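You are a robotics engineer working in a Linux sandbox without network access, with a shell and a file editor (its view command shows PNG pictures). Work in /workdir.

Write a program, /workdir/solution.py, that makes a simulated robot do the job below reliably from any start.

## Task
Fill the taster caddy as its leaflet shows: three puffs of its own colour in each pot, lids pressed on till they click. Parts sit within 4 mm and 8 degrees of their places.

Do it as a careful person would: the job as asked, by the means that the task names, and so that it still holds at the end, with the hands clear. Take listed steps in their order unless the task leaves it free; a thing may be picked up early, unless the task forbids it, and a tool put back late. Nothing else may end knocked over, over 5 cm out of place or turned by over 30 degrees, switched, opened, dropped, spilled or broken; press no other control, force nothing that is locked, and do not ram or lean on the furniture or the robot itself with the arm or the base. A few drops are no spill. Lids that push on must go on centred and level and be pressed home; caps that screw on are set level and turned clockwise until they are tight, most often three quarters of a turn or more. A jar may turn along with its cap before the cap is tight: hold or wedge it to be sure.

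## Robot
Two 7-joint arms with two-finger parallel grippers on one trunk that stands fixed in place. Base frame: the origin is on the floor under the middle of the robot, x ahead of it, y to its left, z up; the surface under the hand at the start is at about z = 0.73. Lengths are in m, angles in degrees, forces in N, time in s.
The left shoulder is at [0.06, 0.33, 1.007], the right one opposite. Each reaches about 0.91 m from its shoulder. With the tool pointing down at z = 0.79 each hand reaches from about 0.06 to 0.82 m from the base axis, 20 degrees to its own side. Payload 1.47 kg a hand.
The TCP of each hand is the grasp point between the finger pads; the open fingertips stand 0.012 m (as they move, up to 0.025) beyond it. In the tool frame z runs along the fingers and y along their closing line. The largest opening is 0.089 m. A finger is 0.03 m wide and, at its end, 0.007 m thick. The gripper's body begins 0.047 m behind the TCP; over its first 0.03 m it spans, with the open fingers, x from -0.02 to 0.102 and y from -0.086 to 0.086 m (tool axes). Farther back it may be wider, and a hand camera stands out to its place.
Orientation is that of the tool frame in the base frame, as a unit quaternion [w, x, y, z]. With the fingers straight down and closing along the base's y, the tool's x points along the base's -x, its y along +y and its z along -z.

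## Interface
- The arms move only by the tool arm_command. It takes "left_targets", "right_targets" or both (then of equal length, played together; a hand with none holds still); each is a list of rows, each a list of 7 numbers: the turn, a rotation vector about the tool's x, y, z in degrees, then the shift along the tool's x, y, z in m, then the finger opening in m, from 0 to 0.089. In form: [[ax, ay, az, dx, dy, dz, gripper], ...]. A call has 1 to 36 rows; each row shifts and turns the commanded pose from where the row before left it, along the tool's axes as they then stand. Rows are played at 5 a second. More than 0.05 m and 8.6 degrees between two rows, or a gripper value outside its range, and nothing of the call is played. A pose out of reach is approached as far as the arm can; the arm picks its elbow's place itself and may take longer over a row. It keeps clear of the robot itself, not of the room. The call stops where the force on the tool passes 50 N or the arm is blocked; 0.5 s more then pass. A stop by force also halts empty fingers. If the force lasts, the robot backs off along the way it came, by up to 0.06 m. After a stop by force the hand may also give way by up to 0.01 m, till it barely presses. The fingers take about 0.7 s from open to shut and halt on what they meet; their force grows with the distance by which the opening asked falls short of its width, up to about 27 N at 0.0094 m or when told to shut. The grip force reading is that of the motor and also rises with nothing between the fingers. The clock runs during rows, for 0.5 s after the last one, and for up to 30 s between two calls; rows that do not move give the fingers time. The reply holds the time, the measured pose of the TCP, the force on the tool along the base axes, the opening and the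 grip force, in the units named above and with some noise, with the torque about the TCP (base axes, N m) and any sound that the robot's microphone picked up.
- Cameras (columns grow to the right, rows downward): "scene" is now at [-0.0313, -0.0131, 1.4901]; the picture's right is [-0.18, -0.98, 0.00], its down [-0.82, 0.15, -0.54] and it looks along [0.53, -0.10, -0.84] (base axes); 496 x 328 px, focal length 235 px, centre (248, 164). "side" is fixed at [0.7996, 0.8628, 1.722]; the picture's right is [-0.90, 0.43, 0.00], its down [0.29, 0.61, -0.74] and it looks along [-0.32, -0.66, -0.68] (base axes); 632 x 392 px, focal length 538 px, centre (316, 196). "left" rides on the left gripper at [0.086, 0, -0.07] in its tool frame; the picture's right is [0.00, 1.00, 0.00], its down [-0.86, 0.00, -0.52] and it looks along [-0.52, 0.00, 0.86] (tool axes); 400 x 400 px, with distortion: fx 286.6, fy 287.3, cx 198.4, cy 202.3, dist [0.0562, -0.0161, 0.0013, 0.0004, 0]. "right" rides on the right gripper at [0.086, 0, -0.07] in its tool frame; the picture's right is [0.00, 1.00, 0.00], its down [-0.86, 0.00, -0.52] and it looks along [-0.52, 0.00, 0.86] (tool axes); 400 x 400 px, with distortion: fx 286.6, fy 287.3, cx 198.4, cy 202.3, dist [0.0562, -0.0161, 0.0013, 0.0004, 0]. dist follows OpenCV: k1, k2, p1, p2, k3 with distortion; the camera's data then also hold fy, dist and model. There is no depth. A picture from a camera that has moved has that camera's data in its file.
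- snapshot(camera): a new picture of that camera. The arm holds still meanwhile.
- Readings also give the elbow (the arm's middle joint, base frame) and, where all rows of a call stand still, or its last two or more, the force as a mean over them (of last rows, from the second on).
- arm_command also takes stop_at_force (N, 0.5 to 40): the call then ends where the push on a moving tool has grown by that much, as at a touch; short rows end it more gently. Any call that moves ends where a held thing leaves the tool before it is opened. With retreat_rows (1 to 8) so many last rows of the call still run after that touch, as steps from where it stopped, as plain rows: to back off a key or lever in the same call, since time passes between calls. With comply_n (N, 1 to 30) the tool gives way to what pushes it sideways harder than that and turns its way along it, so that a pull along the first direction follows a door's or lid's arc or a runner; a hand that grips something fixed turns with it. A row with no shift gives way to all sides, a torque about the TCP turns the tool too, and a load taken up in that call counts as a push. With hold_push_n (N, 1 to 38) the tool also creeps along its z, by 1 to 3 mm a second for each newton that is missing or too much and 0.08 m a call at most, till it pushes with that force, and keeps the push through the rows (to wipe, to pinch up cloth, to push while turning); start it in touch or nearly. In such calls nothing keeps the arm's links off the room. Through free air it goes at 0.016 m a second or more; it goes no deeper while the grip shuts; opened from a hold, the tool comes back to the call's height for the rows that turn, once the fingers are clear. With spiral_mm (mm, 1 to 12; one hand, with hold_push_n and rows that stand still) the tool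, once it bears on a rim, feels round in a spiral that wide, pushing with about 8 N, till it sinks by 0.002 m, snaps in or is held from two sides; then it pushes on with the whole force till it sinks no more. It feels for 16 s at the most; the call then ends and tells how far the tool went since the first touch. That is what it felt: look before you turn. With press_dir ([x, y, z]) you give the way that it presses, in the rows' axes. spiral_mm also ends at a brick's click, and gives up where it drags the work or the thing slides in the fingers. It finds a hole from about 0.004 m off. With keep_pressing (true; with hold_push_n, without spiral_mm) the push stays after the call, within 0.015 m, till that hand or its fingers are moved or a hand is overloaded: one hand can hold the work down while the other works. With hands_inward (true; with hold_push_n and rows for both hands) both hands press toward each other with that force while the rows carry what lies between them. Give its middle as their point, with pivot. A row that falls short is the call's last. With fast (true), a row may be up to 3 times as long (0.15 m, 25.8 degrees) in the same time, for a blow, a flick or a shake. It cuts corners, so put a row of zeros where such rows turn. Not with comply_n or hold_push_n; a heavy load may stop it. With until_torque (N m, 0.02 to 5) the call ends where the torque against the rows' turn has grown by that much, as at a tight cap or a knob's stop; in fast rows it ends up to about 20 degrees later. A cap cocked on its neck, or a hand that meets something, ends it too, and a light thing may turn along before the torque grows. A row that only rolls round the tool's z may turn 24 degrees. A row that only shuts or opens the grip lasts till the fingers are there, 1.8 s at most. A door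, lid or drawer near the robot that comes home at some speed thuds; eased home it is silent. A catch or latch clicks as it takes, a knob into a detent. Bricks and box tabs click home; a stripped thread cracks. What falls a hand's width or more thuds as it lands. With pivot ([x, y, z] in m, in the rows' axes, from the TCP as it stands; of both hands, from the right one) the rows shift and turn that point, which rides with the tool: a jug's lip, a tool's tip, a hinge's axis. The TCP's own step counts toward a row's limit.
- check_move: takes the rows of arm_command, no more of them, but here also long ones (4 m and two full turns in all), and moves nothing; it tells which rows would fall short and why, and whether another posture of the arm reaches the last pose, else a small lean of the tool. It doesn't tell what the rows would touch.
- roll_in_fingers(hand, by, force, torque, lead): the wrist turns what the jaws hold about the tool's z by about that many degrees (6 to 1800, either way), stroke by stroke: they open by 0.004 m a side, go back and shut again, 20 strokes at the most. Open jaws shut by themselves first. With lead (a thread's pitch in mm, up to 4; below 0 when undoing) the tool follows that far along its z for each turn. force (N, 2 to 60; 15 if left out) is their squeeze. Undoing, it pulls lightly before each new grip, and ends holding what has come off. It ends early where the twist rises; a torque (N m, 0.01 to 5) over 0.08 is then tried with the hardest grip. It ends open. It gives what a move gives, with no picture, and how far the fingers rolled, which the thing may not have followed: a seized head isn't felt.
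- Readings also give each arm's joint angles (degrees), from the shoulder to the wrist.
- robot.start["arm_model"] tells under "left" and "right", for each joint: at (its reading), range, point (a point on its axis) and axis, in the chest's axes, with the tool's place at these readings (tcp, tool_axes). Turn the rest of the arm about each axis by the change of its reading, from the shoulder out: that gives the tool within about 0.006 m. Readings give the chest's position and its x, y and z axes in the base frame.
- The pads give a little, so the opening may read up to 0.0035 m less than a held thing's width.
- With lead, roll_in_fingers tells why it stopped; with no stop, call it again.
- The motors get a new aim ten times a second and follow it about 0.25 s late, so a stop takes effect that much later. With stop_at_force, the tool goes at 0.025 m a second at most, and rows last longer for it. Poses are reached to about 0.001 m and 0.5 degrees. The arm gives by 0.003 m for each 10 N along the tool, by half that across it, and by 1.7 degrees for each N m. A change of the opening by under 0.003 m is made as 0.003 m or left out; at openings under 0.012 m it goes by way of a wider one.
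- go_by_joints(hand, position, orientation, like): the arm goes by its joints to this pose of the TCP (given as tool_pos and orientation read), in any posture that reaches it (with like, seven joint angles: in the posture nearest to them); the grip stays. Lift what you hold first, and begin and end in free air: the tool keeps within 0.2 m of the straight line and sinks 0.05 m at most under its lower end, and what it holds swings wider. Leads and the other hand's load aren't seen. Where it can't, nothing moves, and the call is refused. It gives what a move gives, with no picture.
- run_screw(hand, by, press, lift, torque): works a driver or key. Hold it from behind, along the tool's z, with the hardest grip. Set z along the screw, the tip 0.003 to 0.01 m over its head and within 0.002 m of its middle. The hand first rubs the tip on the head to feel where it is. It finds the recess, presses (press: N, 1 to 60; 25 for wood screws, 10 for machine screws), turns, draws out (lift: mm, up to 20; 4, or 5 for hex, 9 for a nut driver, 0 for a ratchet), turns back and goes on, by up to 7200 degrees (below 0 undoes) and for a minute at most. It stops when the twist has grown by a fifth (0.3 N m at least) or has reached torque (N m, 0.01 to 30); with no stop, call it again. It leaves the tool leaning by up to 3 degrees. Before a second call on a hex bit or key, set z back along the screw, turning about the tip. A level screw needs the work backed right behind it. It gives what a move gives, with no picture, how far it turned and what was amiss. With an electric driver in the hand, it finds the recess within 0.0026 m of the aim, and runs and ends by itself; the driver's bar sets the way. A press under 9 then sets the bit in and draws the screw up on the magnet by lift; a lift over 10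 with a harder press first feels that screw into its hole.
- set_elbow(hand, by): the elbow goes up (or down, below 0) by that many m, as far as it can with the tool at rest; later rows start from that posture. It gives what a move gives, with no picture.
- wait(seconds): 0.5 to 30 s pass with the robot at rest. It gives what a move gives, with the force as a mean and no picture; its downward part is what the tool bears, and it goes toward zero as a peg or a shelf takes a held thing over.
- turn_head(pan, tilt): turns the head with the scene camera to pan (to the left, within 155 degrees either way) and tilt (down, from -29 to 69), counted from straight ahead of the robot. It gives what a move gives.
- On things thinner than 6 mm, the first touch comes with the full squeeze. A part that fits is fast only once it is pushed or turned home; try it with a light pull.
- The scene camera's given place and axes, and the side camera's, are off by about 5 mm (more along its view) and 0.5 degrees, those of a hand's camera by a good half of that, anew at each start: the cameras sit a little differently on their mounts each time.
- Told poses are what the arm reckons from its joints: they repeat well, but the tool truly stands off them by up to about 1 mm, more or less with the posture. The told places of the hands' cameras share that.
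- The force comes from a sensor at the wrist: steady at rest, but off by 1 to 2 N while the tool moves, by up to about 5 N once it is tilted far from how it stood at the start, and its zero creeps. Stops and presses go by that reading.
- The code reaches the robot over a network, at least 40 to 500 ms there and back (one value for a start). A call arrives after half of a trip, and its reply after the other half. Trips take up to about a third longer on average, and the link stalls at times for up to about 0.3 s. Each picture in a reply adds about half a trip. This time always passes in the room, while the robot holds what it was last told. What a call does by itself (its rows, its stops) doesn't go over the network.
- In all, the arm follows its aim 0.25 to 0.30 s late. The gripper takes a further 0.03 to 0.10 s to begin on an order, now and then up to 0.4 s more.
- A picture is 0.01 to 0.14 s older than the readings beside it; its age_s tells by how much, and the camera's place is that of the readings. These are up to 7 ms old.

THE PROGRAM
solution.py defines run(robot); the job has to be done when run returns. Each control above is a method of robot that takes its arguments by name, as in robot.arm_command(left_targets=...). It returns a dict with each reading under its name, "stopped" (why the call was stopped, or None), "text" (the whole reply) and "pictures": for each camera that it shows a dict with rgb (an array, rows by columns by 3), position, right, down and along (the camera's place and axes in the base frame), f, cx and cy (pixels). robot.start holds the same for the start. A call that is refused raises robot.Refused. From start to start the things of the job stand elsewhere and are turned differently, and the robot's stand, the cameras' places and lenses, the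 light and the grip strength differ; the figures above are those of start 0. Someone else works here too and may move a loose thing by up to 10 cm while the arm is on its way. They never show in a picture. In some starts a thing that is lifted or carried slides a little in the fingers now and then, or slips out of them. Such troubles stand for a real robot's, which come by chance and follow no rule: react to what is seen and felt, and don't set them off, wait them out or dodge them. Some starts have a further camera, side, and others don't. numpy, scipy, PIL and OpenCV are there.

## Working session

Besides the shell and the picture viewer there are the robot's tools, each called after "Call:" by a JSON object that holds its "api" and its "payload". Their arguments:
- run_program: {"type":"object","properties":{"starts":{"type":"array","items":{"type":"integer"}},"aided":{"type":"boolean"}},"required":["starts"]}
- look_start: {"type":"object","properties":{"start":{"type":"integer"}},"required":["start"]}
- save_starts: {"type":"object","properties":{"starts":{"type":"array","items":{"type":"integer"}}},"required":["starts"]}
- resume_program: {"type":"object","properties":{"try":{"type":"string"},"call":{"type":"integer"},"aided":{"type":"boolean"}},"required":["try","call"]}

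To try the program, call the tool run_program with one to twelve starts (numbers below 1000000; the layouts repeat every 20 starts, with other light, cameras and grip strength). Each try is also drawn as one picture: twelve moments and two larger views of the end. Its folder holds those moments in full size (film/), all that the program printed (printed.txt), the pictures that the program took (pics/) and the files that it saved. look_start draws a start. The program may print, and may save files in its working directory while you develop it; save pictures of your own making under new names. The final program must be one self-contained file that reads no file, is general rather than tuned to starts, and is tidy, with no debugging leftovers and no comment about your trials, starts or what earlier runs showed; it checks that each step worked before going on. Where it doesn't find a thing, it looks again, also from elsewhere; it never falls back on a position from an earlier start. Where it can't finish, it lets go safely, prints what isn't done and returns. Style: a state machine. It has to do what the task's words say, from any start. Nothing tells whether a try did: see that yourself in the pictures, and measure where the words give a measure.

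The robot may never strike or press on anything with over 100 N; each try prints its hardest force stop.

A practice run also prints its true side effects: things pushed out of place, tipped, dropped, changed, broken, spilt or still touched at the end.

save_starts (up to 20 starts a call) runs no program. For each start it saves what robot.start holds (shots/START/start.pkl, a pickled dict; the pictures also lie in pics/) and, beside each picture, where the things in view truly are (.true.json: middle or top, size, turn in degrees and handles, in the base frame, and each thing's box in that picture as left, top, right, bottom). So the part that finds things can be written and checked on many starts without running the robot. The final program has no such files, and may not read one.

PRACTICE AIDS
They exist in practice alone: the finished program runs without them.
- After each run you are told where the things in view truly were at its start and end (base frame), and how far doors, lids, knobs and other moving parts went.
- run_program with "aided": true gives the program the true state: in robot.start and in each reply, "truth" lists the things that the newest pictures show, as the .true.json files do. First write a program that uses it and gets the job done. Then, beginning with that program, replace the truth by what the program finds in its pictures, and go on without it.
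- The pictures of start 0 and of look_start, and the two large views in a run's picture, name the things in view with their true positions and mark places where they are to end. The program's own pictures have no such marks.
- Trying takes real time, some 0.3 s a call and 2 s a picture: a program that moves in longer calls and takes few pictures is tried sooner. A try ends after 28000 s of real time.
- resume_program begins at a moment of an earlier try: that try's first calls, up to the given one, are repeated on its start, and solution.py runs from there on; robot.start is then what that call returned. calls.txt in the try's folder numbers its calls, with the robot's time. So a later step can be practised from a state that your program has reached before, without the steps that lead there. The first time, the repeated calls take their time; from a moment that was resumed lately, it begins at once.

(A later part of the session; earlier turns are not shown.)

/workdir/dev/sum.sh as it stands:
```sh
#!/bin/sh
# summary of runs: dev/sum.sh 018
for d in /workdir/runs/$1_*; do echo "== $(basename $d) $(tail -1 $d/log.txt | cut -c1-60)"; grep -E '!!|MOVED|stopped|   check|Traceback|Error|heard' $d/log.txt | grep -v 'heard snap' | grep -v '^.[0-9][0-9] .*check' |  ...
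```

```bash
cd /workdir; ls; wc -l src/*.py; dev/sum.sh 024 200 12 2>&1 | head -120
```

```text
build.sh
dev
pics
runs
shots
solution.py
src
start0
  328 src/1_core.py
  423 src/2_vision.py
  246 src/3_plan.py
  535 src/4_job.py
 1532 total
== 024_start26 [307 415s] end 74 pictures
[73 111s] !! CARRY, the yellow pot: it slipped out of the fingers
[78 117s]    MOVED cheese pot [0.296, -0.063, 0.756] -> [0.317, 0.017, 0.756] tilt 0
[139 200s] !! CARRY, the red pot: it slipped out of the fingers
[144 205s]    MOVED chilli pot [0.549, -0.028, 0.756] -> [0.461, 0.089, 0.77] tilt 35
[177 246s]    check left hand would fall short: row 2, 3 (row 2: the arm would meet the robot's body; short by 0.087 m and 14.0 degrees; no clear posture reaches the last pose from here; it does with 
[199 271s] !! GRASP, the red pot: it is no longer there
[214 291s] !! GRASP, the red pot: it is no longer there
[229 311s] !! GRASP, the red pot: it is no longer there
[244 330s] !! GRASP, the red pot: it is no longer there
[259 350s] !! GRASP, the red pot: it is no longer there
[274 370s] !! GRASP, the red pot: it is no longer there
[289 389s] !! GRASP, the red pot: it is no longer there
== 024_start31 [555 732s] end 111 pictures
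[79 117s] !! CARRY, the yellow pot: it slipped out of the fingers
[84 123s]    MOVED cheese pot [0.426, -0.152, 0.756] -> [0.455, -0.154, 0.756] tilt 180
[121 171s]    MOVED cheese pot [0.455, -0.154, 0.756] -> [0.453, -0.175, 0.761] tilt 85
[148 212s]    MOVED cheese pot [0.453, -0.175, 0.761] -> [0.438, -0.165, 0.756] tilt 0
[206 284s] !! CARRY, the red pot: it slipped out of the fingers
[211 289s]    MOVED chilli pot [0.419, -0.06, 0.756] -> [0.489, -0.026, 0.756] tilt 0
[227 306s]    MOVED chilli pot [0.489, -0.026, 0.756] -> [0.486, -0.101, 0.756] tilt 0
[227 306s] !! GRASP, the red pot: it is no longer there
[302 394s] !! CARRY, the green pot: it slipped out of the fingers
[307 401s]    MOVED seaweed pot [0.495, -0.366, 0.756] -> [0.527, -0.133, 0.756] tilt 0
[359 475s] !! CARRY, the yellow lid: it slipped out of the fingers
[364 484s]    MOVED yellow pot lid [0.663, -0.324, 0.743] -> [0.608, -0.067, 0.767] tilt 48
== 024_start32 [629 796s] end 89 pictures
[77 113s] !! CARRY, the yellow pot: it slipped out of the fingers
[82 120s]    MOVED cheese pot [0.405, -0.24, 0.756] -> [0.427, -0.138, 0.756] tilt 0
[140 196s]    heard thud
[140 196s] !! CARRY, the red pot: it slipped out of the fingers
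[145 200s]    MOVED chilli pot [0.619, -0.44, 0.756] -> [0.571, -0.221, 0.756] tilt 0
[225 295s] !! INSERT, the red pot: it does not go in
[278 360s] !! CARRY, the green pot: it slipped out of the fingers
[283 366s]    MOVED seaweed pot [0.422, -0.321, 0.756] -> [0.448, -0.206, 0.756] tilt 0
[344 442s] !! CARRY, the yellow lid: it slipped out of the fingers
[349 448s]    MOVED yellow pot lid [0.366, -0.019, 0.743] -> [0.445, 0.012, 0.743] tilt 0
[427 543s] !! CARRY, the red lid: it slipped out of the fingers
[432 548s]    MOVED red pot lid [0.373, -0.141, 0.743] -> [0.394, -0.125, 0.743] tilt 0
== 024_start34 [648 1148s] end 113 pictures
[106 193s] !! CARRY, the yellow pot: it slipped out of the fingers
[111 201s]    MOVED cheese pot [0.554, -0.421, 0.754] -> [0.574, -0.278, 0.756] tilt 0
[162 301s] !! CARRY, the red pot: it slipped out of the fingers
[167 307s]    MOVED chilli pot [0.437, -0.32, 0.755] -> [0.558, -0.072, 0.766] tilt 38
[230 410s] !! GRASP, the red pot: it is not between the fingers
[235 418s]    MOVED chilli pot [0.558, -0.072, 0.766] -> [0.546, -0.082, 0.761] tilt 85
[275 488s]    MOVED chilli pot [0.546, -0.082, 0.761] -> [0.486, -0.004, 0.756] tilt 0
[333 585s] !! CARRY, the green pot: it slipped out of the fingers
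[338 593s]    MOVED seaweed pot [0.55, -0.323, 0.756] -> [0.549, -0.246, 0.756] tilt 0
[389 685s] !! CARRY, the yellow lid: it slipped out of the fingers
[394 692s]    MOVED yellow pot lid [0.454, -0.107, 0.743] -> [0.563, 0.023, 0.756] tilt 28
[469 819s] !! CARRY, the red lid: it slipped out of the fingers
== 024_start36 [970 1294s] end 107 pictures
[96 141s] !! CARRY, the yellow pot: it slipped out of the fingers
[101 148s]    MOVED cheese pot [0.659, 0.04, 0.756] -> [0.554, 0.15, 0.767] tilt 23
[161 233s] !! CARRY, the red pot: it slipped out of the fingers
[166 238s]    MOVED chilli pot [0.452, -0.323, 0.753] -> [0.499, -0.052, 0.756] tilt 0
[233 322s] !! CARRY, the green pot: it slipped out of the fingers
[238 328s]    MOVED seaweed pot [0.443, -0.21, 0.756] -> [0.482, -0.05, 0.762] tilt 85
[254 350s] !! GRASP, the green pot: it is no longer there
[285 398s]    MOVED seaweed pot [0.482, -0.05, 0.762] -> [0.389, 0.014, 0.756] tilt 0
[341 471s] !! CARRY, the yellow lid: it slipped out of the fingers
[347 482s]    MOVED yellow pot lid [0.423, -0.112, 0.743] -> [0.501, 0.11, 0.775] tilt 30
[404 557s]    stopped stopped in row 2 (left hand): the held thing left the tool; the comman w 0.0167
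[428 592s] !! CARRY, the red lid: it slipped out of the fingers
== 024_start37 [204 314s] end 51 pictures
[78 130s] !! CARRY, the yellow pot: it slipped out of the fingers
[83 137s]    MOVED cheese pot [0.648, -0.147, 0.756] -> [0.551, 0.004, 0.767] tilt 21
[90 146s] !! GRASP, the yellow pot: it is no longer there
[105 169s] !! GRASP, the yellow pot: it is no longer there
[120 192s] !! GRASP, the yellow pot: it is no longer there
[132 207s] !! GRASP, the yellow pot: it is no longer there
[147 230s] !! GRASP, the yellow pot: it is no longer there
[159 246s] !! GRASP, the yellow pot: it is no longer there
[171 261s] !! GRASP, the yellow pot: it is no longer there
[186 284s] !! GRASP, the yellow pot: it is no longer there
[201 307s] !! GRASP, the yellow pot: it is no longer there
[204 314s] !! Not in place: the yellow pot, the red pot, the green pot, the yellow lid, the red lid, the green lid, the sign
```

```bash
cd /workdir; cat src/4_job.py
```

```text
# ---------------------------------------------------------------- the job

class State(Enum):
    FIND_CADDY = auto()
    CALIBRATE = auto()
    SURVEY = auto()
    CHOOSE = auto()
    LOCATE = auto()
    SEARCH = auto()
    GRASP = auto()
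    STAND_UP = auto()
    CARRY = auto()
    INSERT = auto()
    CHECK = auto()
    TRACK_CADDY = auto()
    PRESS = auto()
    RECOVER = auto()
    PUT_BACK = auto()
    DONE = auto()
    GIVEN_UP = auto()


class Setback(Exception):
    """A step that didn't go as planned."""


class CaddyLost(Setback):
    """The caddy, which is loose, was not seen where it stood."""


class Job:
    """The state machine: each state is the method of the same name, and returns the next state."""

    TRIES = 10

    def __init__(self, robot):
        self.robot, self.bench = robot, Bench()
        self.hands = [Hand(robot, 'right'), Hand(robot, 'left')]
        self.hand = self.hands[0]
        self.part = self.hold = self.taken_at = self.stance = None
        self.views, self.refuted, self.setbacks = [], [], 0

    def run(self):
        state = State.FIND_CADDY
        while state not in (State.DONE, State.GIVEN_UP):
            try:
                state = getattr(self, state.name.lower())()
            except (Setback, self.robot.Refused) as setback:
                self.setbacks += 1
                print(f'{state.name}, {self.part or "the caddy"}: {setback}')
                if self.setbacks >= 2 * self.TRIES:
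                    state = State.GIVEN_UP
                else:
                    state = State.TRACK_CADDY if isinstance(setback, CaddyLost) and self.setbacks < self.TRIES else State.RECOVER
        self.finish()

    # ---- moving

    def follow(self, path, step=0.045):
        """Moves along a path, and minds the held part on the way."""
        for _ in range(3):
            stopped = self.hand.move(*path, step=step, rest=2)
            self.mind_hold()
            if not stopped:
                return
            if 'left the tool' not in stopped:
                raise Setback('the hand met something')

    def mind_hold(self):
        """Keeps track of the held part, and of where it will have landed if it is gone."""
        part = self.part
        if self.hold is not None:
            part.pose = compose(self.hand.pose, self.hold)
            if not self.hand.holds():
                part.pose = make_pose([*part.pose[:2], self.bench.floor(part.pose[None, :3])[0] + part.kind.half], part.pose[5])
                self.hold, part.fallen = None, True
                raise Setback('it slipped out of the fingers')

    def route(self, goal):
        goal = self.hand.wound(goal)
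        if self.bench.caddy is None:
            return [at_height(pose, max(pose[2], 1.0)) for pose in (self.hand.pose, goal)] + [goal]
        return self.bench.route(self.hand, goal, None if self.hold is None else self.part)

    def go(self, goal):
        """Takes the working hand to a pose over the things on the way; tells whether the arm can do that."""
        self.hand.lift_elbow()
        path = self.route(goal)
        if not self.hand.can_follow(path):
            self.hand.refused.append(path[-1])
            return False
        self.follow(path, 0.045 if self.hold is None else 0.03)
        return True

    def park(self):
        self.follow(self.route(make_pose([0.34, 0.47 * self.hand.outward, 1.0], 50 * self.hand.outward)))

    def use(self, hand):
        """Makes an empty hand the working one, and frees its shoulder if that has wound up."""
        if hand is not self.hand:
            self.park()
            self.hand = hand
        if abs(hand.joints[0]) > 100:
            self.park()
            hand.unwind()

    def nearest(self, *places):
        """The hands, the better one for these places first."""
        return sorted(self.hands, key=lambda hand: max(gap(hand.shoulder, at) for at in places) - 0.15 * (hand is self.hand))

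    def rise(self, by):
        self.follow([self.hand.drawn_in(shifted(self.hand.pose, by * UP))], step=0.02)

    def plan_stance(self):
        """The hand's pose for letting the held part go in its place."""
        _, stance = self.bench.stance_to_place(self.hand, self.part, self.hold)
        if stance is None:
            raise Setback('its place is out of reach')
        return stance

    def hover(self, stance):
        above = self.hand.drawn_in(shifted(stance, (self.part.kind.entry + 0.014) * UP))
        if np.abs((above - self.hand.pose) / [0.005, 0.005, 0.005, 3, 3, 3]).max() > 1 and not self.go(above):
            raise Setback('the arm does not get to its place')

    def lower(self, stance):
        """Lowers the held part gently into a seat, feeling round if it catches on the rim. Tells whether it is down."""
        hand, kind = self.hand, self.part.kind
        step = 0.002 if kind is SIGNS else 0.001
        for ahead, aside in ((0, 0), (1, 0), (-1, 0), (0, 1), (0, -1), (2, 0), (-2, 0), (3, 0), (-3, 0)):
            goal = shifted(stance, step * ahead * toward(stance[5]) + 0.001 * aside * toward(stance[5] + 90))
            hand.settle(at_height(goal, hand.pose[2]))
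            hand.feel(goal if kind is PUFFS else shifted(goal, -0.002 * UP))
            self.mind_hold()
            if hand.pose[2] < goal[2] + max(0.003, kind.entry - 0.004):
                return True
            self.rise(0.005)
        return False

    def set_down(self, stance):
        if stance is None:
            raise Setback('no way to set it down')
        self.hover(stance)
        if not self.lower(stance):
            raise Setback('something is in the way')
        self.let_go()

    def let_go(self):
        self.hold = None
        self.hand.set_grip(max(self.hand.grip, self.part.kind.clear))
        self.rise(self.part.kind.depth + 0.024)

    # ---- looking

    def unhidden(self, view, subject=None):
        """The view without what other parts hide of the subject."""
        limit = np.inf if subject is None else np.linalg.norm(subject.pose[:3] - view.at)
        return view.without([part.points() for part in self.bench.known(subject)
                             if np.linalg.norm(part.pose[:3] - view.at) < limit], margin=2)

    def fit_caddy(self, view, guess):
        fits = [Fit(CADDY, [self.unhidden(view)], guess, TURNED, reach) for reach in (0.008, 0.018)]
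        fit = max(fits, key=lambda fit: fit.support[0])
        return fit.pose if fit.support[0] > 0.55 and fit.count[0] >= 20 else None

    def spot_caddy(self, view, features, near_yaw=0.0):
        """The best fit of the caddy to a purple patch of its size, or None."""
        rough = [make_pose([*middle[:2], CADDY_FLOOR], near_yaw + wrap(2 * (yaw - near_yaw)) / 2)
                 for area, middle, yaw, length in patches(view, 'purple', CADDY_FLOOR + 0.01)
                 if 0.018 < area < 0.042 and 0.2 < length < 0.29]
        fits = [Fit(features, [view], shifted(pose, -0.012 * toward(pose[5])), TURNED, 0.016) for pose in rough]
        return max(fits, key=lambda fit: fit.count[0], default=None)

    def notice(self, view):
        """Takes from a view the places of things that are not known yet."""
        bench = self.bench
        for area, middle, _, _ in patches(view, 'pink', BOARD + 0.03)[:1]:
            if area > 0.025 and (bench.bowl is None or gap(middle, view.at) < 0.12):
                fit = Fit(RIM, [view], make_pose([*middle[:2], BOARD]), FLAT, 0.03)
                if fit.support[0] > 0.3 and fit.count[0] > 24 and bench.within(fit.pose[None, :3])[0]:
                    bench.bowl = fit.pose
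        for part in bench.parts:
            if part.pose is None:
                part.pose = part.spot(view, lambda centres: self.may_lie(part, view, centres), part is self.part)
                if part.kind is SIGNS and part.pose is not None:
                    bench.holder = part.pose

    def may_lie(self, part, view, centres):
        """At which of these places it is worth looking for the part in this view."""
        bench = self.bench
        taken = [(other.pose, 0.8 * (other.kind.radius + part.kind.radius)) for other in bench.known()
                 if other.colour == part.colour and other.kind is not SIGNS and not (other.placed and part.kind is LIDS)]
        taken += [(pose, 0.012) for pose in self.refuted
                  if part is self.part and sum(gap(pose, other) < 0.012 for other in self.refuted) > 2]
        allowed = bench.within(centres)
        for pose, radius in taken:
            allowed &= tube(pose, -1, radius, np.inf)(centres) > 0
        if part.kind is PUFFS:
            allowed &= np.linalg.norm(centres - view.at, axis=1) < 0.32
            if part is not self.part:
                allowed &= bench.bowl is not None and tube(bench.bowl, -1, 0.085, np.inf)(centres) < 0
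            elif bench.holder is not None:
                allowed &= block(bench.holder, (-0.02, 0.02), (-0.05, 0.05), np.inf)(centres) > 0
        return allowed

    def scan(self, missing, near, distance, most):
        """Looks from one place after another, the likeliest first, while something is missing."""
        board, spans = self.bench.board, self.bench.workspace
        cells = to_world(board, grid(*(np.arange(*span, 0.03) for span in spans), [0.0]))
        cells = cells[self.bench.within(cells)]
        chance = np.ones(len(cells)) if near is None else np.exp(-np.hypot(*(cells - near[:3])[:, :2].T) / 0.1)
        options, sights = [], []
        marks = (np.linspace(low + 0.09, high - 0.09, int((high - low) / 0.11)) for low, high in spans)
        for target in to_world(board, grid(*marks, [0.0])):
            hand = min(self.hands, key=lambda hand: gap(hand.shoulder, target))
            for turn in (20, 80, 140, 260):
                pose = viewpoint(target, bearing(target - hand.shoulder) + hand.outward * turn, 40, distance, 25)
                ahead, aside, up = (to_local(pose, cells) - CAMERA).T
                if hand.reaches(pose) and clearance(to_world(pose, hand_points(OPEN)), self.bench.solids()) > 0.02:
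                    options.append((hand, pose))
                    sights.append((0.15 * -up < ahead) & (ahead < -0.85 * up) & (np.abs(aside) < -0.48 * up))
        sights = np.array(sights)
        for _ in range(most):
            if not missing():
                return
            effort = [(1 if hand is self.hand else 3) + abs(hand.wound(pose)[5] - hand.pose[5]) / 400 for hand, pose in options]
            best = np.argmax(sights @ chance / effort)
            self.use(options[best][0])
            if self.go(options[best][1]):
                self.notice(self.hand.look())
                chance[sights[best]] *= 0.1
            sights[best] = False

    def measure(self, part):
        """Fits the part's pose to close views from two sides; tells whether it is still where it was thought to be."""
        self.use(self.nearest(part.pose)[0])
        self.views, yaws, pose = [], [], part.pose
        for outlook in self.bench.outlooks(self.hand, part):
            if all(abs(wrap(outlook[5] - yaw)) > 55 for yaw in yaws) and self.go(outlook):
                yaws.append(outlook[5])
                view = self.unhidden(self.hand.look(), part)
                fitted = part.fit(self.views + [view], pose)
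                if fitted is not None:
                    self.views, pose = self.views + [view], fitted
                if len(self.views) == 2 or len(yaws) - len(self.views) == 2:
                    break
        if self.views:
            part.pose = pose
        return len(self.views) == 2 or len(self.views) == len(yaws) > 0

    def look_in_bowl(self):
        """Looks at the whole bowl from above, and from other sides while puffs are missing."""
        if self.bench.bowl is None:
            return
        self.use(self.nearest(self.bench.bowl)[0])
        for turn in (40, 100, 160, 220):
            pose = viewpoint(self.bench.bowl, bearing(self.bench.bowl[:3] - self.hand.shoulder) + self.hand.outward * turn, 10, 0.26, 20)
            if self.hand.reaches(pose) and self.go(pose):
                self.notice(self.hand.look())
                if all(puff.pose is not None for puff in self.bench.puffs):
                    return

    def look_in_pot(self, colour, yaw):
        """Sees from above how a pot stands and where the puffs in it lie. Gives the view and all their places."""
        pot = self.bench.pots[colour]
        poses = (viewpoint(pot.pose, yaw + turn, slant, 0.16, off_axis)
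                 for turn in (0, -45, 45, -90, 90, -135, 135, 180) for slant, off_axis in ((14, 12), (2, 16)))
        for _ in itertools.islice((pose for pose in poses if self.hand.reaches(pose) and self.go(pose)), 3):
            view = self.hand.look()
            fit = Fit(MOUTH, [view], pot.pose, FLAT, 0.005)
            if fit.support[0] > 0.44:
                pot.pose, found = fit.pose, puffs_in(view, fit.pose, colour)
                for puff, place in zip(self.bench.filling(colour), found):
                    puff.pose = place
                return view, found
        raise CaddyLost('its pot is not seen in the well')

    def mind_slide(self, view):
        """Sees how a pot or a lid sits in the fingers."""
        hold = self.part.fit([view.seen_from(self.hand.pose)], self.hold, (0.004, 0.0003, 0.004, 1, 4, 0.05))
        if hold is None:
            raise Setback('it is not seen in the fingers')
        LOG('   inhand', ((hold - self.hold)[:3] * 1e3).round(1), (hold - self.hold)[3:5].round(1))
        if np.linalg.norm(hold[:3] - self.hold[:3]) > 0.004 or slope(hold - self.hold) > 3:
            self.hold = hold
        self.mind_hold()

    def clicked(self):
        return any('snap' in hand.heard for hand in self.hands)

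    # ---- states

    def find_caddy(self):
        """Clears the view and looks round for the caddy with the head camera."""
        for self.hand in self.hands:
            self.park()
        for pan, tilt in ((0, 57), (-25, 55), (25, 55), (0, 40), (0, 68)):
            self.robot.turn_head(pan=pan, tilt=tilt)
            view = View(self.robot.snapshot(camera='scene')['pictures']['scene'])
            view.balance(white_point(view))
            fit = self.spot_caddy(view, CADDY)
            if fit is not None:
                self.bench.board = self.bench.caddy = fit.pose
                self.bench.leaflet = spot_leaflet(view, fit.pose)
                return State.CALIBRATE
        raise Setback('it is not in sight')

    def calibrate(self):
        """Learns each hand camera's colour cast and its place on the hand from the dots in the wells."""
        for hand in self.hands[::-1]:
            self.use(hand)
            views, pose = [], self.bench.caddy
            for yaw, *where in ((5, 22, 0.27, 22), (5, 38, 0.2, 20), (90, 12, 0.19, 22), (180, 22, 0.2, 22), (120, 38, 0.21, 22)):
                if self.go(viewpoint(pose, hand.outward * yaw, *where)):
                    views.append(hand.look())
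                    if len(views) == 1:
                        hand.white = white_point(views[0])
                        views[0].balance(hand.white)
                        pose = getattr(self.spot_caddy(views[0], DOTS), 'pose', pose)
            fit = Fit(DOTS, views, pose, [0.02, 0.02, 0.0007, 0.1, 0.1, 5], 0.01, remount=True)
            if len(views) < 3 or fit.support.min() < 0.6:
                raise Setback('the dots in the wells were not seen clearly')
            hand.mount = fit.mount
            self.bench.board = self.bench.caddy = make_pose([*fit.pose[:2], CADDY_FLOOR], fit.pose[5])
        return State.SURVEY

    def survey(self):
        """Finds the bowl and all parts."""
        bench = self.bench
        self.scan(lambda: bench.bowl is None or any(p.pose is None for p in bench.parts if p.kind is not PUFFS), None, 0.33, 24)
        self.look_in_bowl()
        return State.CHOOSE

    def choose(self):
        """Takes up the next part in the leaflet's order."""
        self.part = next((part for part in self.bench.parts if not part.placed), None)
        self.refuted, self.setbacks, self.bench.strays = [], 0, []
        for hand in self.hands:
            hand.heard, hand.refused = '', []
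        return State.DONE if self.part is None else State.LOCATE

    def locate(self):
        """Measures where the part is now."""
        part = self.part
        if part.pose is None:
            return State.SEARCH
        if not self.measure(part):
            self.setbacks += 1
            return State.SEARCH
        if part.kind is PUFFS or not self.bench.is_seated(part):
            if part.kind is POTS and (part.toppled() or (part.fallen and self.bench.floor(part.pose[None, :3])[0] <= BOARD)):
                part.pose = right_way_round(self.views, part.pose)
            return State.GRASP
        if part.kind is LIDS:
            return State.PRESS
        part.placed = True
        return State.CHOOSE

    def search(self):
        """Looks for a part that is not where it was; for a puff in the bowl, at the bowl and all that is in it."""
        bench, part, near = self.bench, self.part, self.part.pose
        if self.setbacks >= self.TRIES:
            return State.GIVEN_UP
        part.pose = None
        if near is not None:
            self.refuted.append(near)
            bench.widen(self.refuted[0])
        if part.kind is PUFFS and bench.bowl is not None and (near is None or gap(near, bench.bowl) < 0.1):
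            near, bench.bowl = bench.bowl, None
            for puff in bench.puffs:
                puff.pose = puff.pose if puff.placed else None
            self.scan(lambda: bench.bowl is None, near, 0.33, 12)
            self.look_in_bowl()
        self.scan(lambda: part.pose is None, near, 0.23 if part.kind is PUFFS else 0.3, 30)
        return State.GIVEN_UP if part.pose is None else State.LOCATE

    def grasp(self):
        """Looks once more from just above, then goes down and grips."""
        part, kind = self.part, self.part.kind
        beside = tube(part.pose, kind.radius + 0.005, kind.radius + 0.04, np.inf)
        self.bench.strays = [pose for view in self.views if kind is PUFFS
                             for pose in guesses(view, PUFFS, None, lambda centres: beside(centres) < 0, 6)]
        hand, grasp = self.bench.plan_grasp(self.nearest(part.pose, self.bench.caddy), part)
        if hand is None:
            raise Setback('no way to grip it')
        self.use(hand)
        hand.set_grip(kind.clear)
        if not self.go(hand.drawn_in(shifted(grasp, (kind.depth + 0.035) * UP))):
            raise Setback('the arm does not get there')
        if kind is not SIGNS:
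            fitted = part.fit(self.views + [self.unhidden(hand.look(), part)], part.pose)
            if fitted is None:
                raise Setback('it is no longer there')
            grasp, part.pose = shifted(grasp, fitted[:3] - part.pose[:3]), fitted
        hand.settle(shifted(grasp, (kind.depth + 0.006) * UP))
        if hand.feel(grasp, step=0.002, force=4) > 0.002:
            raise Setback('the fingers met something')
        hand.settle(grasp)
        hand.set_grip(kind.ask)
        if not hand.holds() or hand.width > kind.width + 0.007:
            raise Setback('it is not between the fingers')
        self.taken_at, self.hold = part.pose, relative(hand.pose, part.pose)
        self.hold[1] = 0.0
        if kind is not SIGNS:
            self.hold[5] = 0.0
        self.rise(0.025)
        return State.STAND_UP if part.toppled() else State.CARRY

    def stand_up(self):
        """Turns a toppled pot up with the wrist and sets it down on the board."""
        part = self.part
        self.set_down(self.bench.stance_to_right(self.hand, part, self.hold)[1])
        if not part.toppled():
            part.pose = make_pose([*to_world(part.pose, -POTS.half * UP)[:2], BOARD + POTS.half])
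        return State.LOCATE

    def carry(self):
        """Brings the part over its place and sees how both truly stand."""
        bench, hand, part = self.bench, self.hand, self.part
        for _ in range(3):
            stance = self.plan_stance()
            if part.kind in (POTS, SIGNS):
                self.hover(stance)
                view = hand.look()
                caddy = self.fit_caddy(view, bench.caddy)
                if caddy is None:
                    raise CaddyLost('the caddy is not where it was')
                bench.move_caddy(caddy)
            else:
                view, _ = self.look_in_pot(part.colour, stance[5])
            if part.kind in (POTS, LIDS):
                self.mind_slide(view)
            self.stance = self.plan_stance()
            if gap(self.stance, stance) < 0.004 or part.kind is PUFFS:
                self.hover(self.stance)
                return State.INSERT
        raise Setback('its place does not keep still')

    def insert(self):
        """Lets the part go in its place."""
        if not self.lower(self.stance):
            raise CaddyLost('it does not go in')
        self.let_go()
        return State.CHECK

    def check(self):
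        """Sees whether the part has arrived."""
        part = self.part
        if part.kind is not PUFFS:
            part.pose = self.bench.seat(part)
            return State.LOCATE
        part.pose = None
        for turn in (0, 90):
            _, found = self.look_in_pot(part.colour, self.hand.pose[5] + turn * self.hand.outward)
            if len(found) > len(self.bench.filling(part.colour)):
                part.pose, part.placed = found[-1], True
                return State.CHOOSE
        part.pose = self.bench.seat(part)
        return State.SEARCH

    def track_caddy(self):
        """Looks from high up where the caddy has gone."""
        bench, hand = self.bench, self.hand
        for turn in np.roll((15, 60, 110, 170), self.setbacks):
            pose = viewpoint(bench.caddy, hand.outward * turn, 14, 0.34, 15)
            if hand.reaches(pose) and self.go(pose):
                fit = self.spot_caddy(hand.look(), CADDY, bench.caddy[5])
                if fit is not None and fit.support[0] > 0.55:
                    bench.move_caddy(fit.pose)
                    return State.CHECK if self.hold is None else State.RECOVER
        raise Setback('the caddy is not in sight')

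    def press(self):
        """Presses the lid in its middle, harder step by step, till it clicks."""
        lid = self.part
        pose = make_pose(self.bench.seat(lid)[:3] + (LIDS.half + finger_reach(0.016)) * UP)
        self.use(next((hand for hand in self.nearest(pose) if hand.stretch(pose) < 0.97), self.nearest(pose)[0]))
        hand = self.hand
        hand.set_grip(0.016)
        room, pose = self.bench.best_stance(hand, [with_yaw(pose, yaw) for yaw in range(0, 360, 10)], 0.016, self.bench.solids(lid))
        if pose is None or not self.go(shifted(pose, 0.012 * UP)):
            raise Setback('the arm does not get there')
        hand.settle(shifted(pose, 0.006 * UP))
        idle, pushed = hand.force, np.zeros(3)
        hand.feel(shifted(pose, -0.004 * UP))
        while not self.clicked() and hand.force[2] - idle[2] < 40 and pushed[2] > -0.03:
            by = np.r_[0.00025 * (hand.force - idle)[:2], -0.0025]
            hand.nudge(by)
            pushed += by
        hand.nudge(0.012 * UP - pushed)
        if not self.clicked():
            raise Setback('no click')
        lid.pose, lid.placed = shifted(self.bench.seat(lid), -0.002 * UP), True
        return State.CHOOSE

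    def recover(self):
        """Gets the hand free after a setback and starts the step anew."""
        part = self.part
        if part is None:
            return State.FIND_CADDY if self.setbacks < 3 else State.GIVEN_UP
        if self.hold is not None and slope(self.hold) > 40:
            return State.STAND_UP if self.setbacks < self.TRIES else State.GIVEN_UP
        if self.hold is not None:
            return State.CARRY if self.setbacks % 2 and self.setbacks < self.TRIES else State.PUT_BACK
        self.let_go()
        if self.setbacks >= self.TRIES:
            return State.GIVEN_UP
        return State.CHECK if part.pose is not None and gap(part.pose, self.bench.seat(part)) < 0.02 else State.LOCATE

    def put_back(self):
        """Sets the held part down where it was taken."""
        hand, part = self.hand, self.part
        yaws = (0,) if part.kind is SIGNS else range(0, 360, 10)
        poses = [hand_for(with_yaw(self.taken_at, self.taken_at[5] + yaw), self.hold) for yaw in yaws]
        self.set_down(self.bench.best_stance(hand, poses, part.kind.clear, self.bench.solids(part))[1])
        part.pose = self.taken_at
        return State.LOCATE if self.setbacks < self.TRIES else State.GIVEN_UP

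    def finish(self):
        """Sets down what is still held, clears the hands and tells what is left to do."""
        try:
            if self.hold is not None:
                self.hand.feel(shifted(self.hand.pose, (TABLE - self.part.points()[:, 2].min()) * UP), step=0.004)
                self.let_go()
            self.park()
        except (Setback, self.robot.Refused) as setback:
            print(f'The hand is not parked: {setback}')
        left = [str(part) for part in self.bench.parts if not part.placed]
        print('Not in place: ' + ', '.join(left) if left else 'The caddy is filled.')


def run(robot):
    Job(robot).run()
```

```bash
cd /workdir; cat src/1_core.py
```

```text
"""Fills the taster caddy: pots into the wells, three puffs into each pot, lids on, sign into the slot.

A pose is [x, y, z, tilt about x, tilt about y, yaw] in metres and degrees. It describes an
upright frame, for the hands too: z points up along the fingers, x away from the hand's camera.
"""
import copy
import itertools
from dataclasses import dataclass
from enum import Enum, auto

import cv2
import numpy as np
from scipy.spatial.transform import Rotation

TABLE, BOARD = 0.730, 0.738
TRAVEL = 0.865
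OPEN = 0.089
CAMERA = np.array([-0.086, 0.0, 0.070])
TOOL_AXES = np.diag([-1.0, 1.0, -1.0])
UP = np.array([0.0, 0.0, 1.0])
COLOURS = ('yellow', 'red', 'green')


# ---------------------------------------------------------------- geometry

def make_pose(at, yaw=0.0, tilt=(0.0, 0.0)):
    return np.array([*at, *tilt, yaw], float)


def frame(pose):
    return cv2.Rodrigues(np.radians([pose[3], pose[4], 0.0]))[0] @ cv2.Rodrigues(np.radians(pose[5]) * UP)[0]


def to_world(pose, points):
    return np.asarray(points) @ frame(pose).T + pose[:3]


def to_local(pose, points):
    return (np.asarray(points) - pose[:3]) @ frame(pose)


def wrap(angle):
    return (angle + 180.0) % 360.0 - 180.0


def bearing(vector):
    return np.degrees(np.arctan2(vector[1], vector[0]))


def toward(angle):
    return np.array([np.cos(np.radians(angle)), np.sin(np.radians(angle)), 0.0])


def tilt_of(axis):
    """The tilt that turns the vertical into this axis."""
    level = np.hypot(axis[0], axis[1])
    return np.degrees(np.arctan2(level, axis[2])) * np.array([-axis[1], axis[0]]) / max(level, 1e-9)


def pose_of(at, axes, near_yaw=0.0):
    pose = make_pose(at, 0.0, tilt_of(axes[:, 2]))
    pose[5] = near_yaw + wrap(bearing(frame(pose).T @ axes[:, 0]) - near_yaw)
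    return pose


def compose(outer, inner):
    return pose_of(to_world(outer, inner[:3]), frame(outer) @ frame(inner), outer[5] + inner[5])


def relative(outer, pose):
    """The pose as seen from the frame of another."""
    return pose_of(to_local(outer, pose[:3]), frame(outer).T @ frame(pose), pose[5] - outer[5])


def leaning(at, yaw, lean):
    """A hand pose whose fingers point ahead, away from the camera, by this angle."""
    return make_pose(at, yaw, -lean * toward(yaw + 90)[:2])


def shifted(pose, by):
    return np.r_[pose[:3] + by, pose[3:]]


def at_height(pose, z):
    return np.r_[pose[:2], z, pose[3:]]


def with_yaw(pose, yaw):
    return np.r_[pose[:5], yaw]


def slope(pose):
    return np.hypot(pose[3], pose[4])


def gap(a, b):
    return np.hypot(a[0] - b[0], a[1] - b[1])


def circle(radius, height, count=48):
    angle = np.linspace(0, 2 * np.pi, count, endpoint=False)
    return np.c_[radius * np.cos(angle), radius * np.sin(angle), np.full(count, height)]


def lathe(*profile):
    return np.vstack([circle(radius, height) for radius, height in profile])


def grid(xs, ys, zs):
    return np.array(list(itertools.product(xs, ys, zs)), float)


def finger_reach(opening):
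    """How far the fingertips stand beyond the grasp point: the links swing as the jaws close."""
    return np.sqrt(0.055 ** 2 - (opening / 2 - 0.009) ** 2) - 0.0298


def finger_parts(opening, side):
    """One finger as convex pieces in the hand's frame: tip, blade and link."""
    pieces = ([(0.015, 0.007, 0.000), (0.015, 0.007, 0.018)],
              [(0.015, 0.012, 0.018), (0.015, 0.013, 0.035)],
              [(0.018, 0.018, 0.035), (0.018, 0.029, 0.046), (0.018, 0.042, 0.056), (0.018, 0.042, 0.075)])
    return [np.vstack([grid(np.linspace(-half, half, 9), side * (opening / 2 + np.linspace(0, thick, 3)),
                            [height - finger_reach(opening)]) for half, thick, height in piece])
            for piece in pieces]


def hand_points(opening):
    fingers = finger_parts(opening, 1) + finger_parts(opening, -1)
    camera = grid(np.linspace(-0.102, -0.04, 6), np.linspace(-0.024, 0.024, 5), [0.050])
    body = grid(np.linspace(-0.04, 0.04, 5), np.linspace(-0.065, 0.065, 9), [0.077])
    return np.vstack(fingers + [camera, body])


# ---------------------------------------------------------------- cameras

class View:
    """One picture with its camera model."""

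    def __init__(self, picture, mount=np.zeros(6), white=np.ones(3)):
        self.raw = picture['rgb'].astype(np.float32)
        self.told_at = np.array(picture['position'], float)
        self.told_axes = Rotation.from_matrix(
            np.array([picture['right'], picture['down'], picture['along']], float).T).as_matrix()
        self.focal = np.array([picture['f'], picture.get('fy', picture['f'])], float)
        self.centre = np.array([picture['cx'], picture['cy']], float)
        self.dist = np.array(picture.get('dist', np.zeros(5)), float)
        self.free = np.ones(self.raw.shape[:2], np.float32)
        self.remount(mount)
        self.balance(white)

    def remount(self, mount):
        self.at = self.told_at + self.told_axes @ mount[:3]
        self.axes = self.told_axes @ Rotation.from_rotvec(np.radians(mount[3:])).as_matrix()

    def balance(self, white):
        self.rgb = self.raw / white.astype(np.float32)
        self.masks = {}

    def without(self, bodies, margin=4):
        """The same view, with the pixels behind these convex bodies marked as telling nothing."""
        view = copy.copy(self)
        view.free = self.free.copy()
        for points in bodies:
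            ahead = points[(points - self.at) @ self.axes[:, 2] > 0.015]
            if len(ahead) > 2:
                hull = cv2.convexHull(self.project(ahead).round().astype(np.int32))
                cv2.fillConvexPoly(view.free, hull, 0)
                cv2.polylines(view.free, [hull], True, 0, 2 * margin)
        return view

    def seen_from(self, pose):
        """The same view, in the frame of this pose."""
        view = copy.copy(self)
        view.at, view.axes = to_local(pose, self.at), frame(pose).T @ self.axes
        return view

    def project(self, points):
        local = (np.asarray(points) - self.at) @ self.axes
        flat = np.clip(local[..., :2] / np.maximum(local[..., 2:], 1e-3), -50, 50)
        x, y = flat[..., 0], flat[..., 1]
        k1, k2, p1, p2, k3 = self.dist
        r2 = np.minimum(x * x + y * y, 1.3)
        radial = 1 + r2 * (k1 + r2 * (k2 + r2 * k3))
        bent = np.stack([x * radial + 2 * p1 * x * y + p2 * (r2 + 2 * x * x),
                         y * radial + 2 * p2 * x * y + p1 * (r2 + 2 * y * y)], -1)
        return bent * self.focal + self.centre

    def ground(self, pixels, z):
        """Where the rays of these pixels meet the level z."""
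        bent = (np.asarray(pixels, float).reshape(-1, 1, 2) - self.centre) / self.focal
        flat = cv2.undistortPoints(bent, np.eye(3), self.dist).reshape(-1, 2)
        rays = np.c_[flat, np.ones(len(flat))] @ self.axes.T
        return self.at + rays * (z - self.at[2]) / np.minimum(rays[:, 2:], -1e-3)

    def scale(self, point):
        """Pixels per metre at a point."""
        return self.focal[0] / max((point[:3] - self.at) @ self.axes[:, 2], 1e-3)


# ---------------------------------------------------------------- hands

class Hand:
    """One arm with its gripper and camera. Every move is planned from the measured pose."""

    def __init__(self, robot, side):
        self.robot, self.side = robot, side
        self.outward = 1 if side == 'left' else -1
        self.shoulder = np.array(robot.start['chest position']) + [0.06, 0.33 * self.outward, 0.0]
        self.mount, self.white = np.zeros(6), np.ones(3)
        self.pose, self.grip, self.heard, self.refused = np.zeros(6), OPEN, '', []
        self.read(robot.start)

    def read(self, reply):
        w, x, y, z = self.orientation = reply[self.side + '_orientation']
        axes = Rotation.from_quat([x, y, z, w]).as_matrix() @ TOOL_AXES
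        at = np.array(reply[self.side + '_tool_pos'], float)
        self.joints = reply[self.side + '_joint angles']
        self.pose = pose_of(at, axes, bearing(at - self.shoulder) + self.outward * (175 + self.joints[6]))
        self.force = np.array(reply[self.side + '_wrist_force'], float)
        self.width = reply[self.side + '_gripper_width']
        self.squeeze = reply[self.side + '_finger_force']
        self.heard += str(reply.get('heard') or '')

    def stretch(self, pose):
        """How much of the arm's length a pose takes; over 1 is out of reach."""
        axis = frame(pose)[:, 2]
        wrist = pose[:3] + 0.247 * axis - self.shoulder
        back = wrist - axis * (wrist @ axis)
        return np.linalg.norm(wrist - 0.076 * back / np.linalg.norm(back)) / 0.635

    def wound(self, pose):
        """The same pose with its yaw counted as the wrist has to turn for it."""
        heading = bearing(pose[:3] - self.shoulder)
        return with_yaw(pose, heading + self.outward * (self.outward * (pose[5] - heading) % 360))

    def reaches(self, pose):
        pose = self.wound(pose)
        turn = abs(pose[5] - bearing(pose[:3] - self.shoulder))
        tried = any(np.all(np.abs(pose - other) < [0.02, 0.02, 0.06, 5, 5, 25]) for other in self.refused)
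        return 10 < turn < 320 and 0.22 < self.stretch(pose) < 1 and not tried

    def drawn_in(self, pose):
        """The pose, moved toward the shoulder till the arm is long enough for it."""
        while self.stretch(pose) > 1.005:
            pose = shifted(pose, 0.002 * toward(bearing(self.shoulder - pose[:3])))
        return pose

    def row(self, start, goal):
        before, after = frame(start) @ TOOL_AXES, frame(goal) @ TOOL_AXES
        spin = np.degrees(Rotation.from_matrix(before.T @ after).as_rotvec())
        return [float(v) for v in (*spin, *(goal[:3] - start[:3]) @ before, self.grip)]

    def rows(self, path, step, turn=8.0):
        poses = [self.pose]
        for goal in path:
            change = goal - poses[-1]
            count = max(1, np.linalg.norm(change[:3]) / step, (slope(change) + abs(change[5])) / turn)
            poses += list(np.linspace(poses[-1], goal, int(np.ceil(count)) + 1)[1:])
        return [self.row(start, goal) for start, goal in zip(poses, poses[1:])]

    def play(self, rows, **options):
        """Plays rows and returns why they were stopped, or None."""
        for first in range(0, len(rows), 36):
            reply = self.robot.arm_command(**{self.side + '_targets': rows[first:first + 36]}, **options)
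            self.read(reply)
            if reply['stopped']:
                return reply['stopped']
        return None

    def can_follow(self, path):
        rows = self.rows(path, 1.0, 60.0)
        return 'fall short' not in self.robot.check_move(**{self.side + '_targets': rows})['text']

    def rest(self, count):
        return [[0.0] * 6 + [self.grip]] * count

    def move(self, *path, step=0.045, rest=0, **options):
        return self.play(self.rows(path, step) + self.rest(rest), **options)

    def lift_elbow(self):
        """Brings back up an elbow that has swung out, where the joints soon meet their limits."""
        if min(abs(self.joints[1]), abs(self.joints[2])) > 45:
            self.read(self.robot.set_elbow(hand=self.side, by=0.3))

    def unwind(self):
        """Takes the arm by its joints to the plainest posture for the pose it is in."""
        like = [0.0, -30.0, 0.0, self.joints[3], 0.0, 75.0, self.joints[6]]
        self.read(self.robot.go_by_joints(hand=self.side, position=self.pose[:3].tolist(), orientation=self.orientation, like=like))
        self.refused = []

    def nudge(self, by):
        self.move(shifted(self.pose, by), step=0.02)

    def settle(self, pose):
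        """Moves to a pose close by and takes out what error is left."""
        self.move(pose, step=0.02)
        for _ in range(3):
            if np.linalg.norm(pose[:3] - self.pose[:3]) > 0.0004:
                self.nudge(pose[:3] - self.pose[:3])

    def feel(self, pose, step=0.0015, force=3.0):
        """Moves gently to a pose, or till something is touched. Gives the distance that is left."""
        self.move(pose, step=step, stop_at_force=force)
        return np.linalg.norm(pose[:3] - self.pose[:3])

        """Moves the fingers and waits till they are there or have halted."""
        self.grip = float(opening)
        for wait in range(3):
            before = self.width
            self.play(self.rest(2))
            if abs(self.width - self.grip) < 0.001 or (wait and abs(self.width - before) < 0.001):
                return

    def holds(self):
        return self.width > 0.0015 and self.squeeze > 1.6

    def look(self):
        view = View(self.robot.snapshot(camera=self.side)['pictures'][self.side], self.mount, self.white)
        return view.without([to_world(self.pose, piece) for side in (1, -1) for piece in finger_parts(self.width, side)])


def viewpoint(target, yaw, slant, distance, off_axis=31.0):
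    """The hand pose whose camera sees a point along this yaw, at this angle from the vertical."""
    eye = target[:3] + distance * (np.cos(np.radians(slant)) * UP - np.sin(np.radians(slant)) * toward(yaw))
    pose = leaning(eye, yaw, slant - off_axis)
    return shifted(pose, -frame(pose) @ CAMERA)
```

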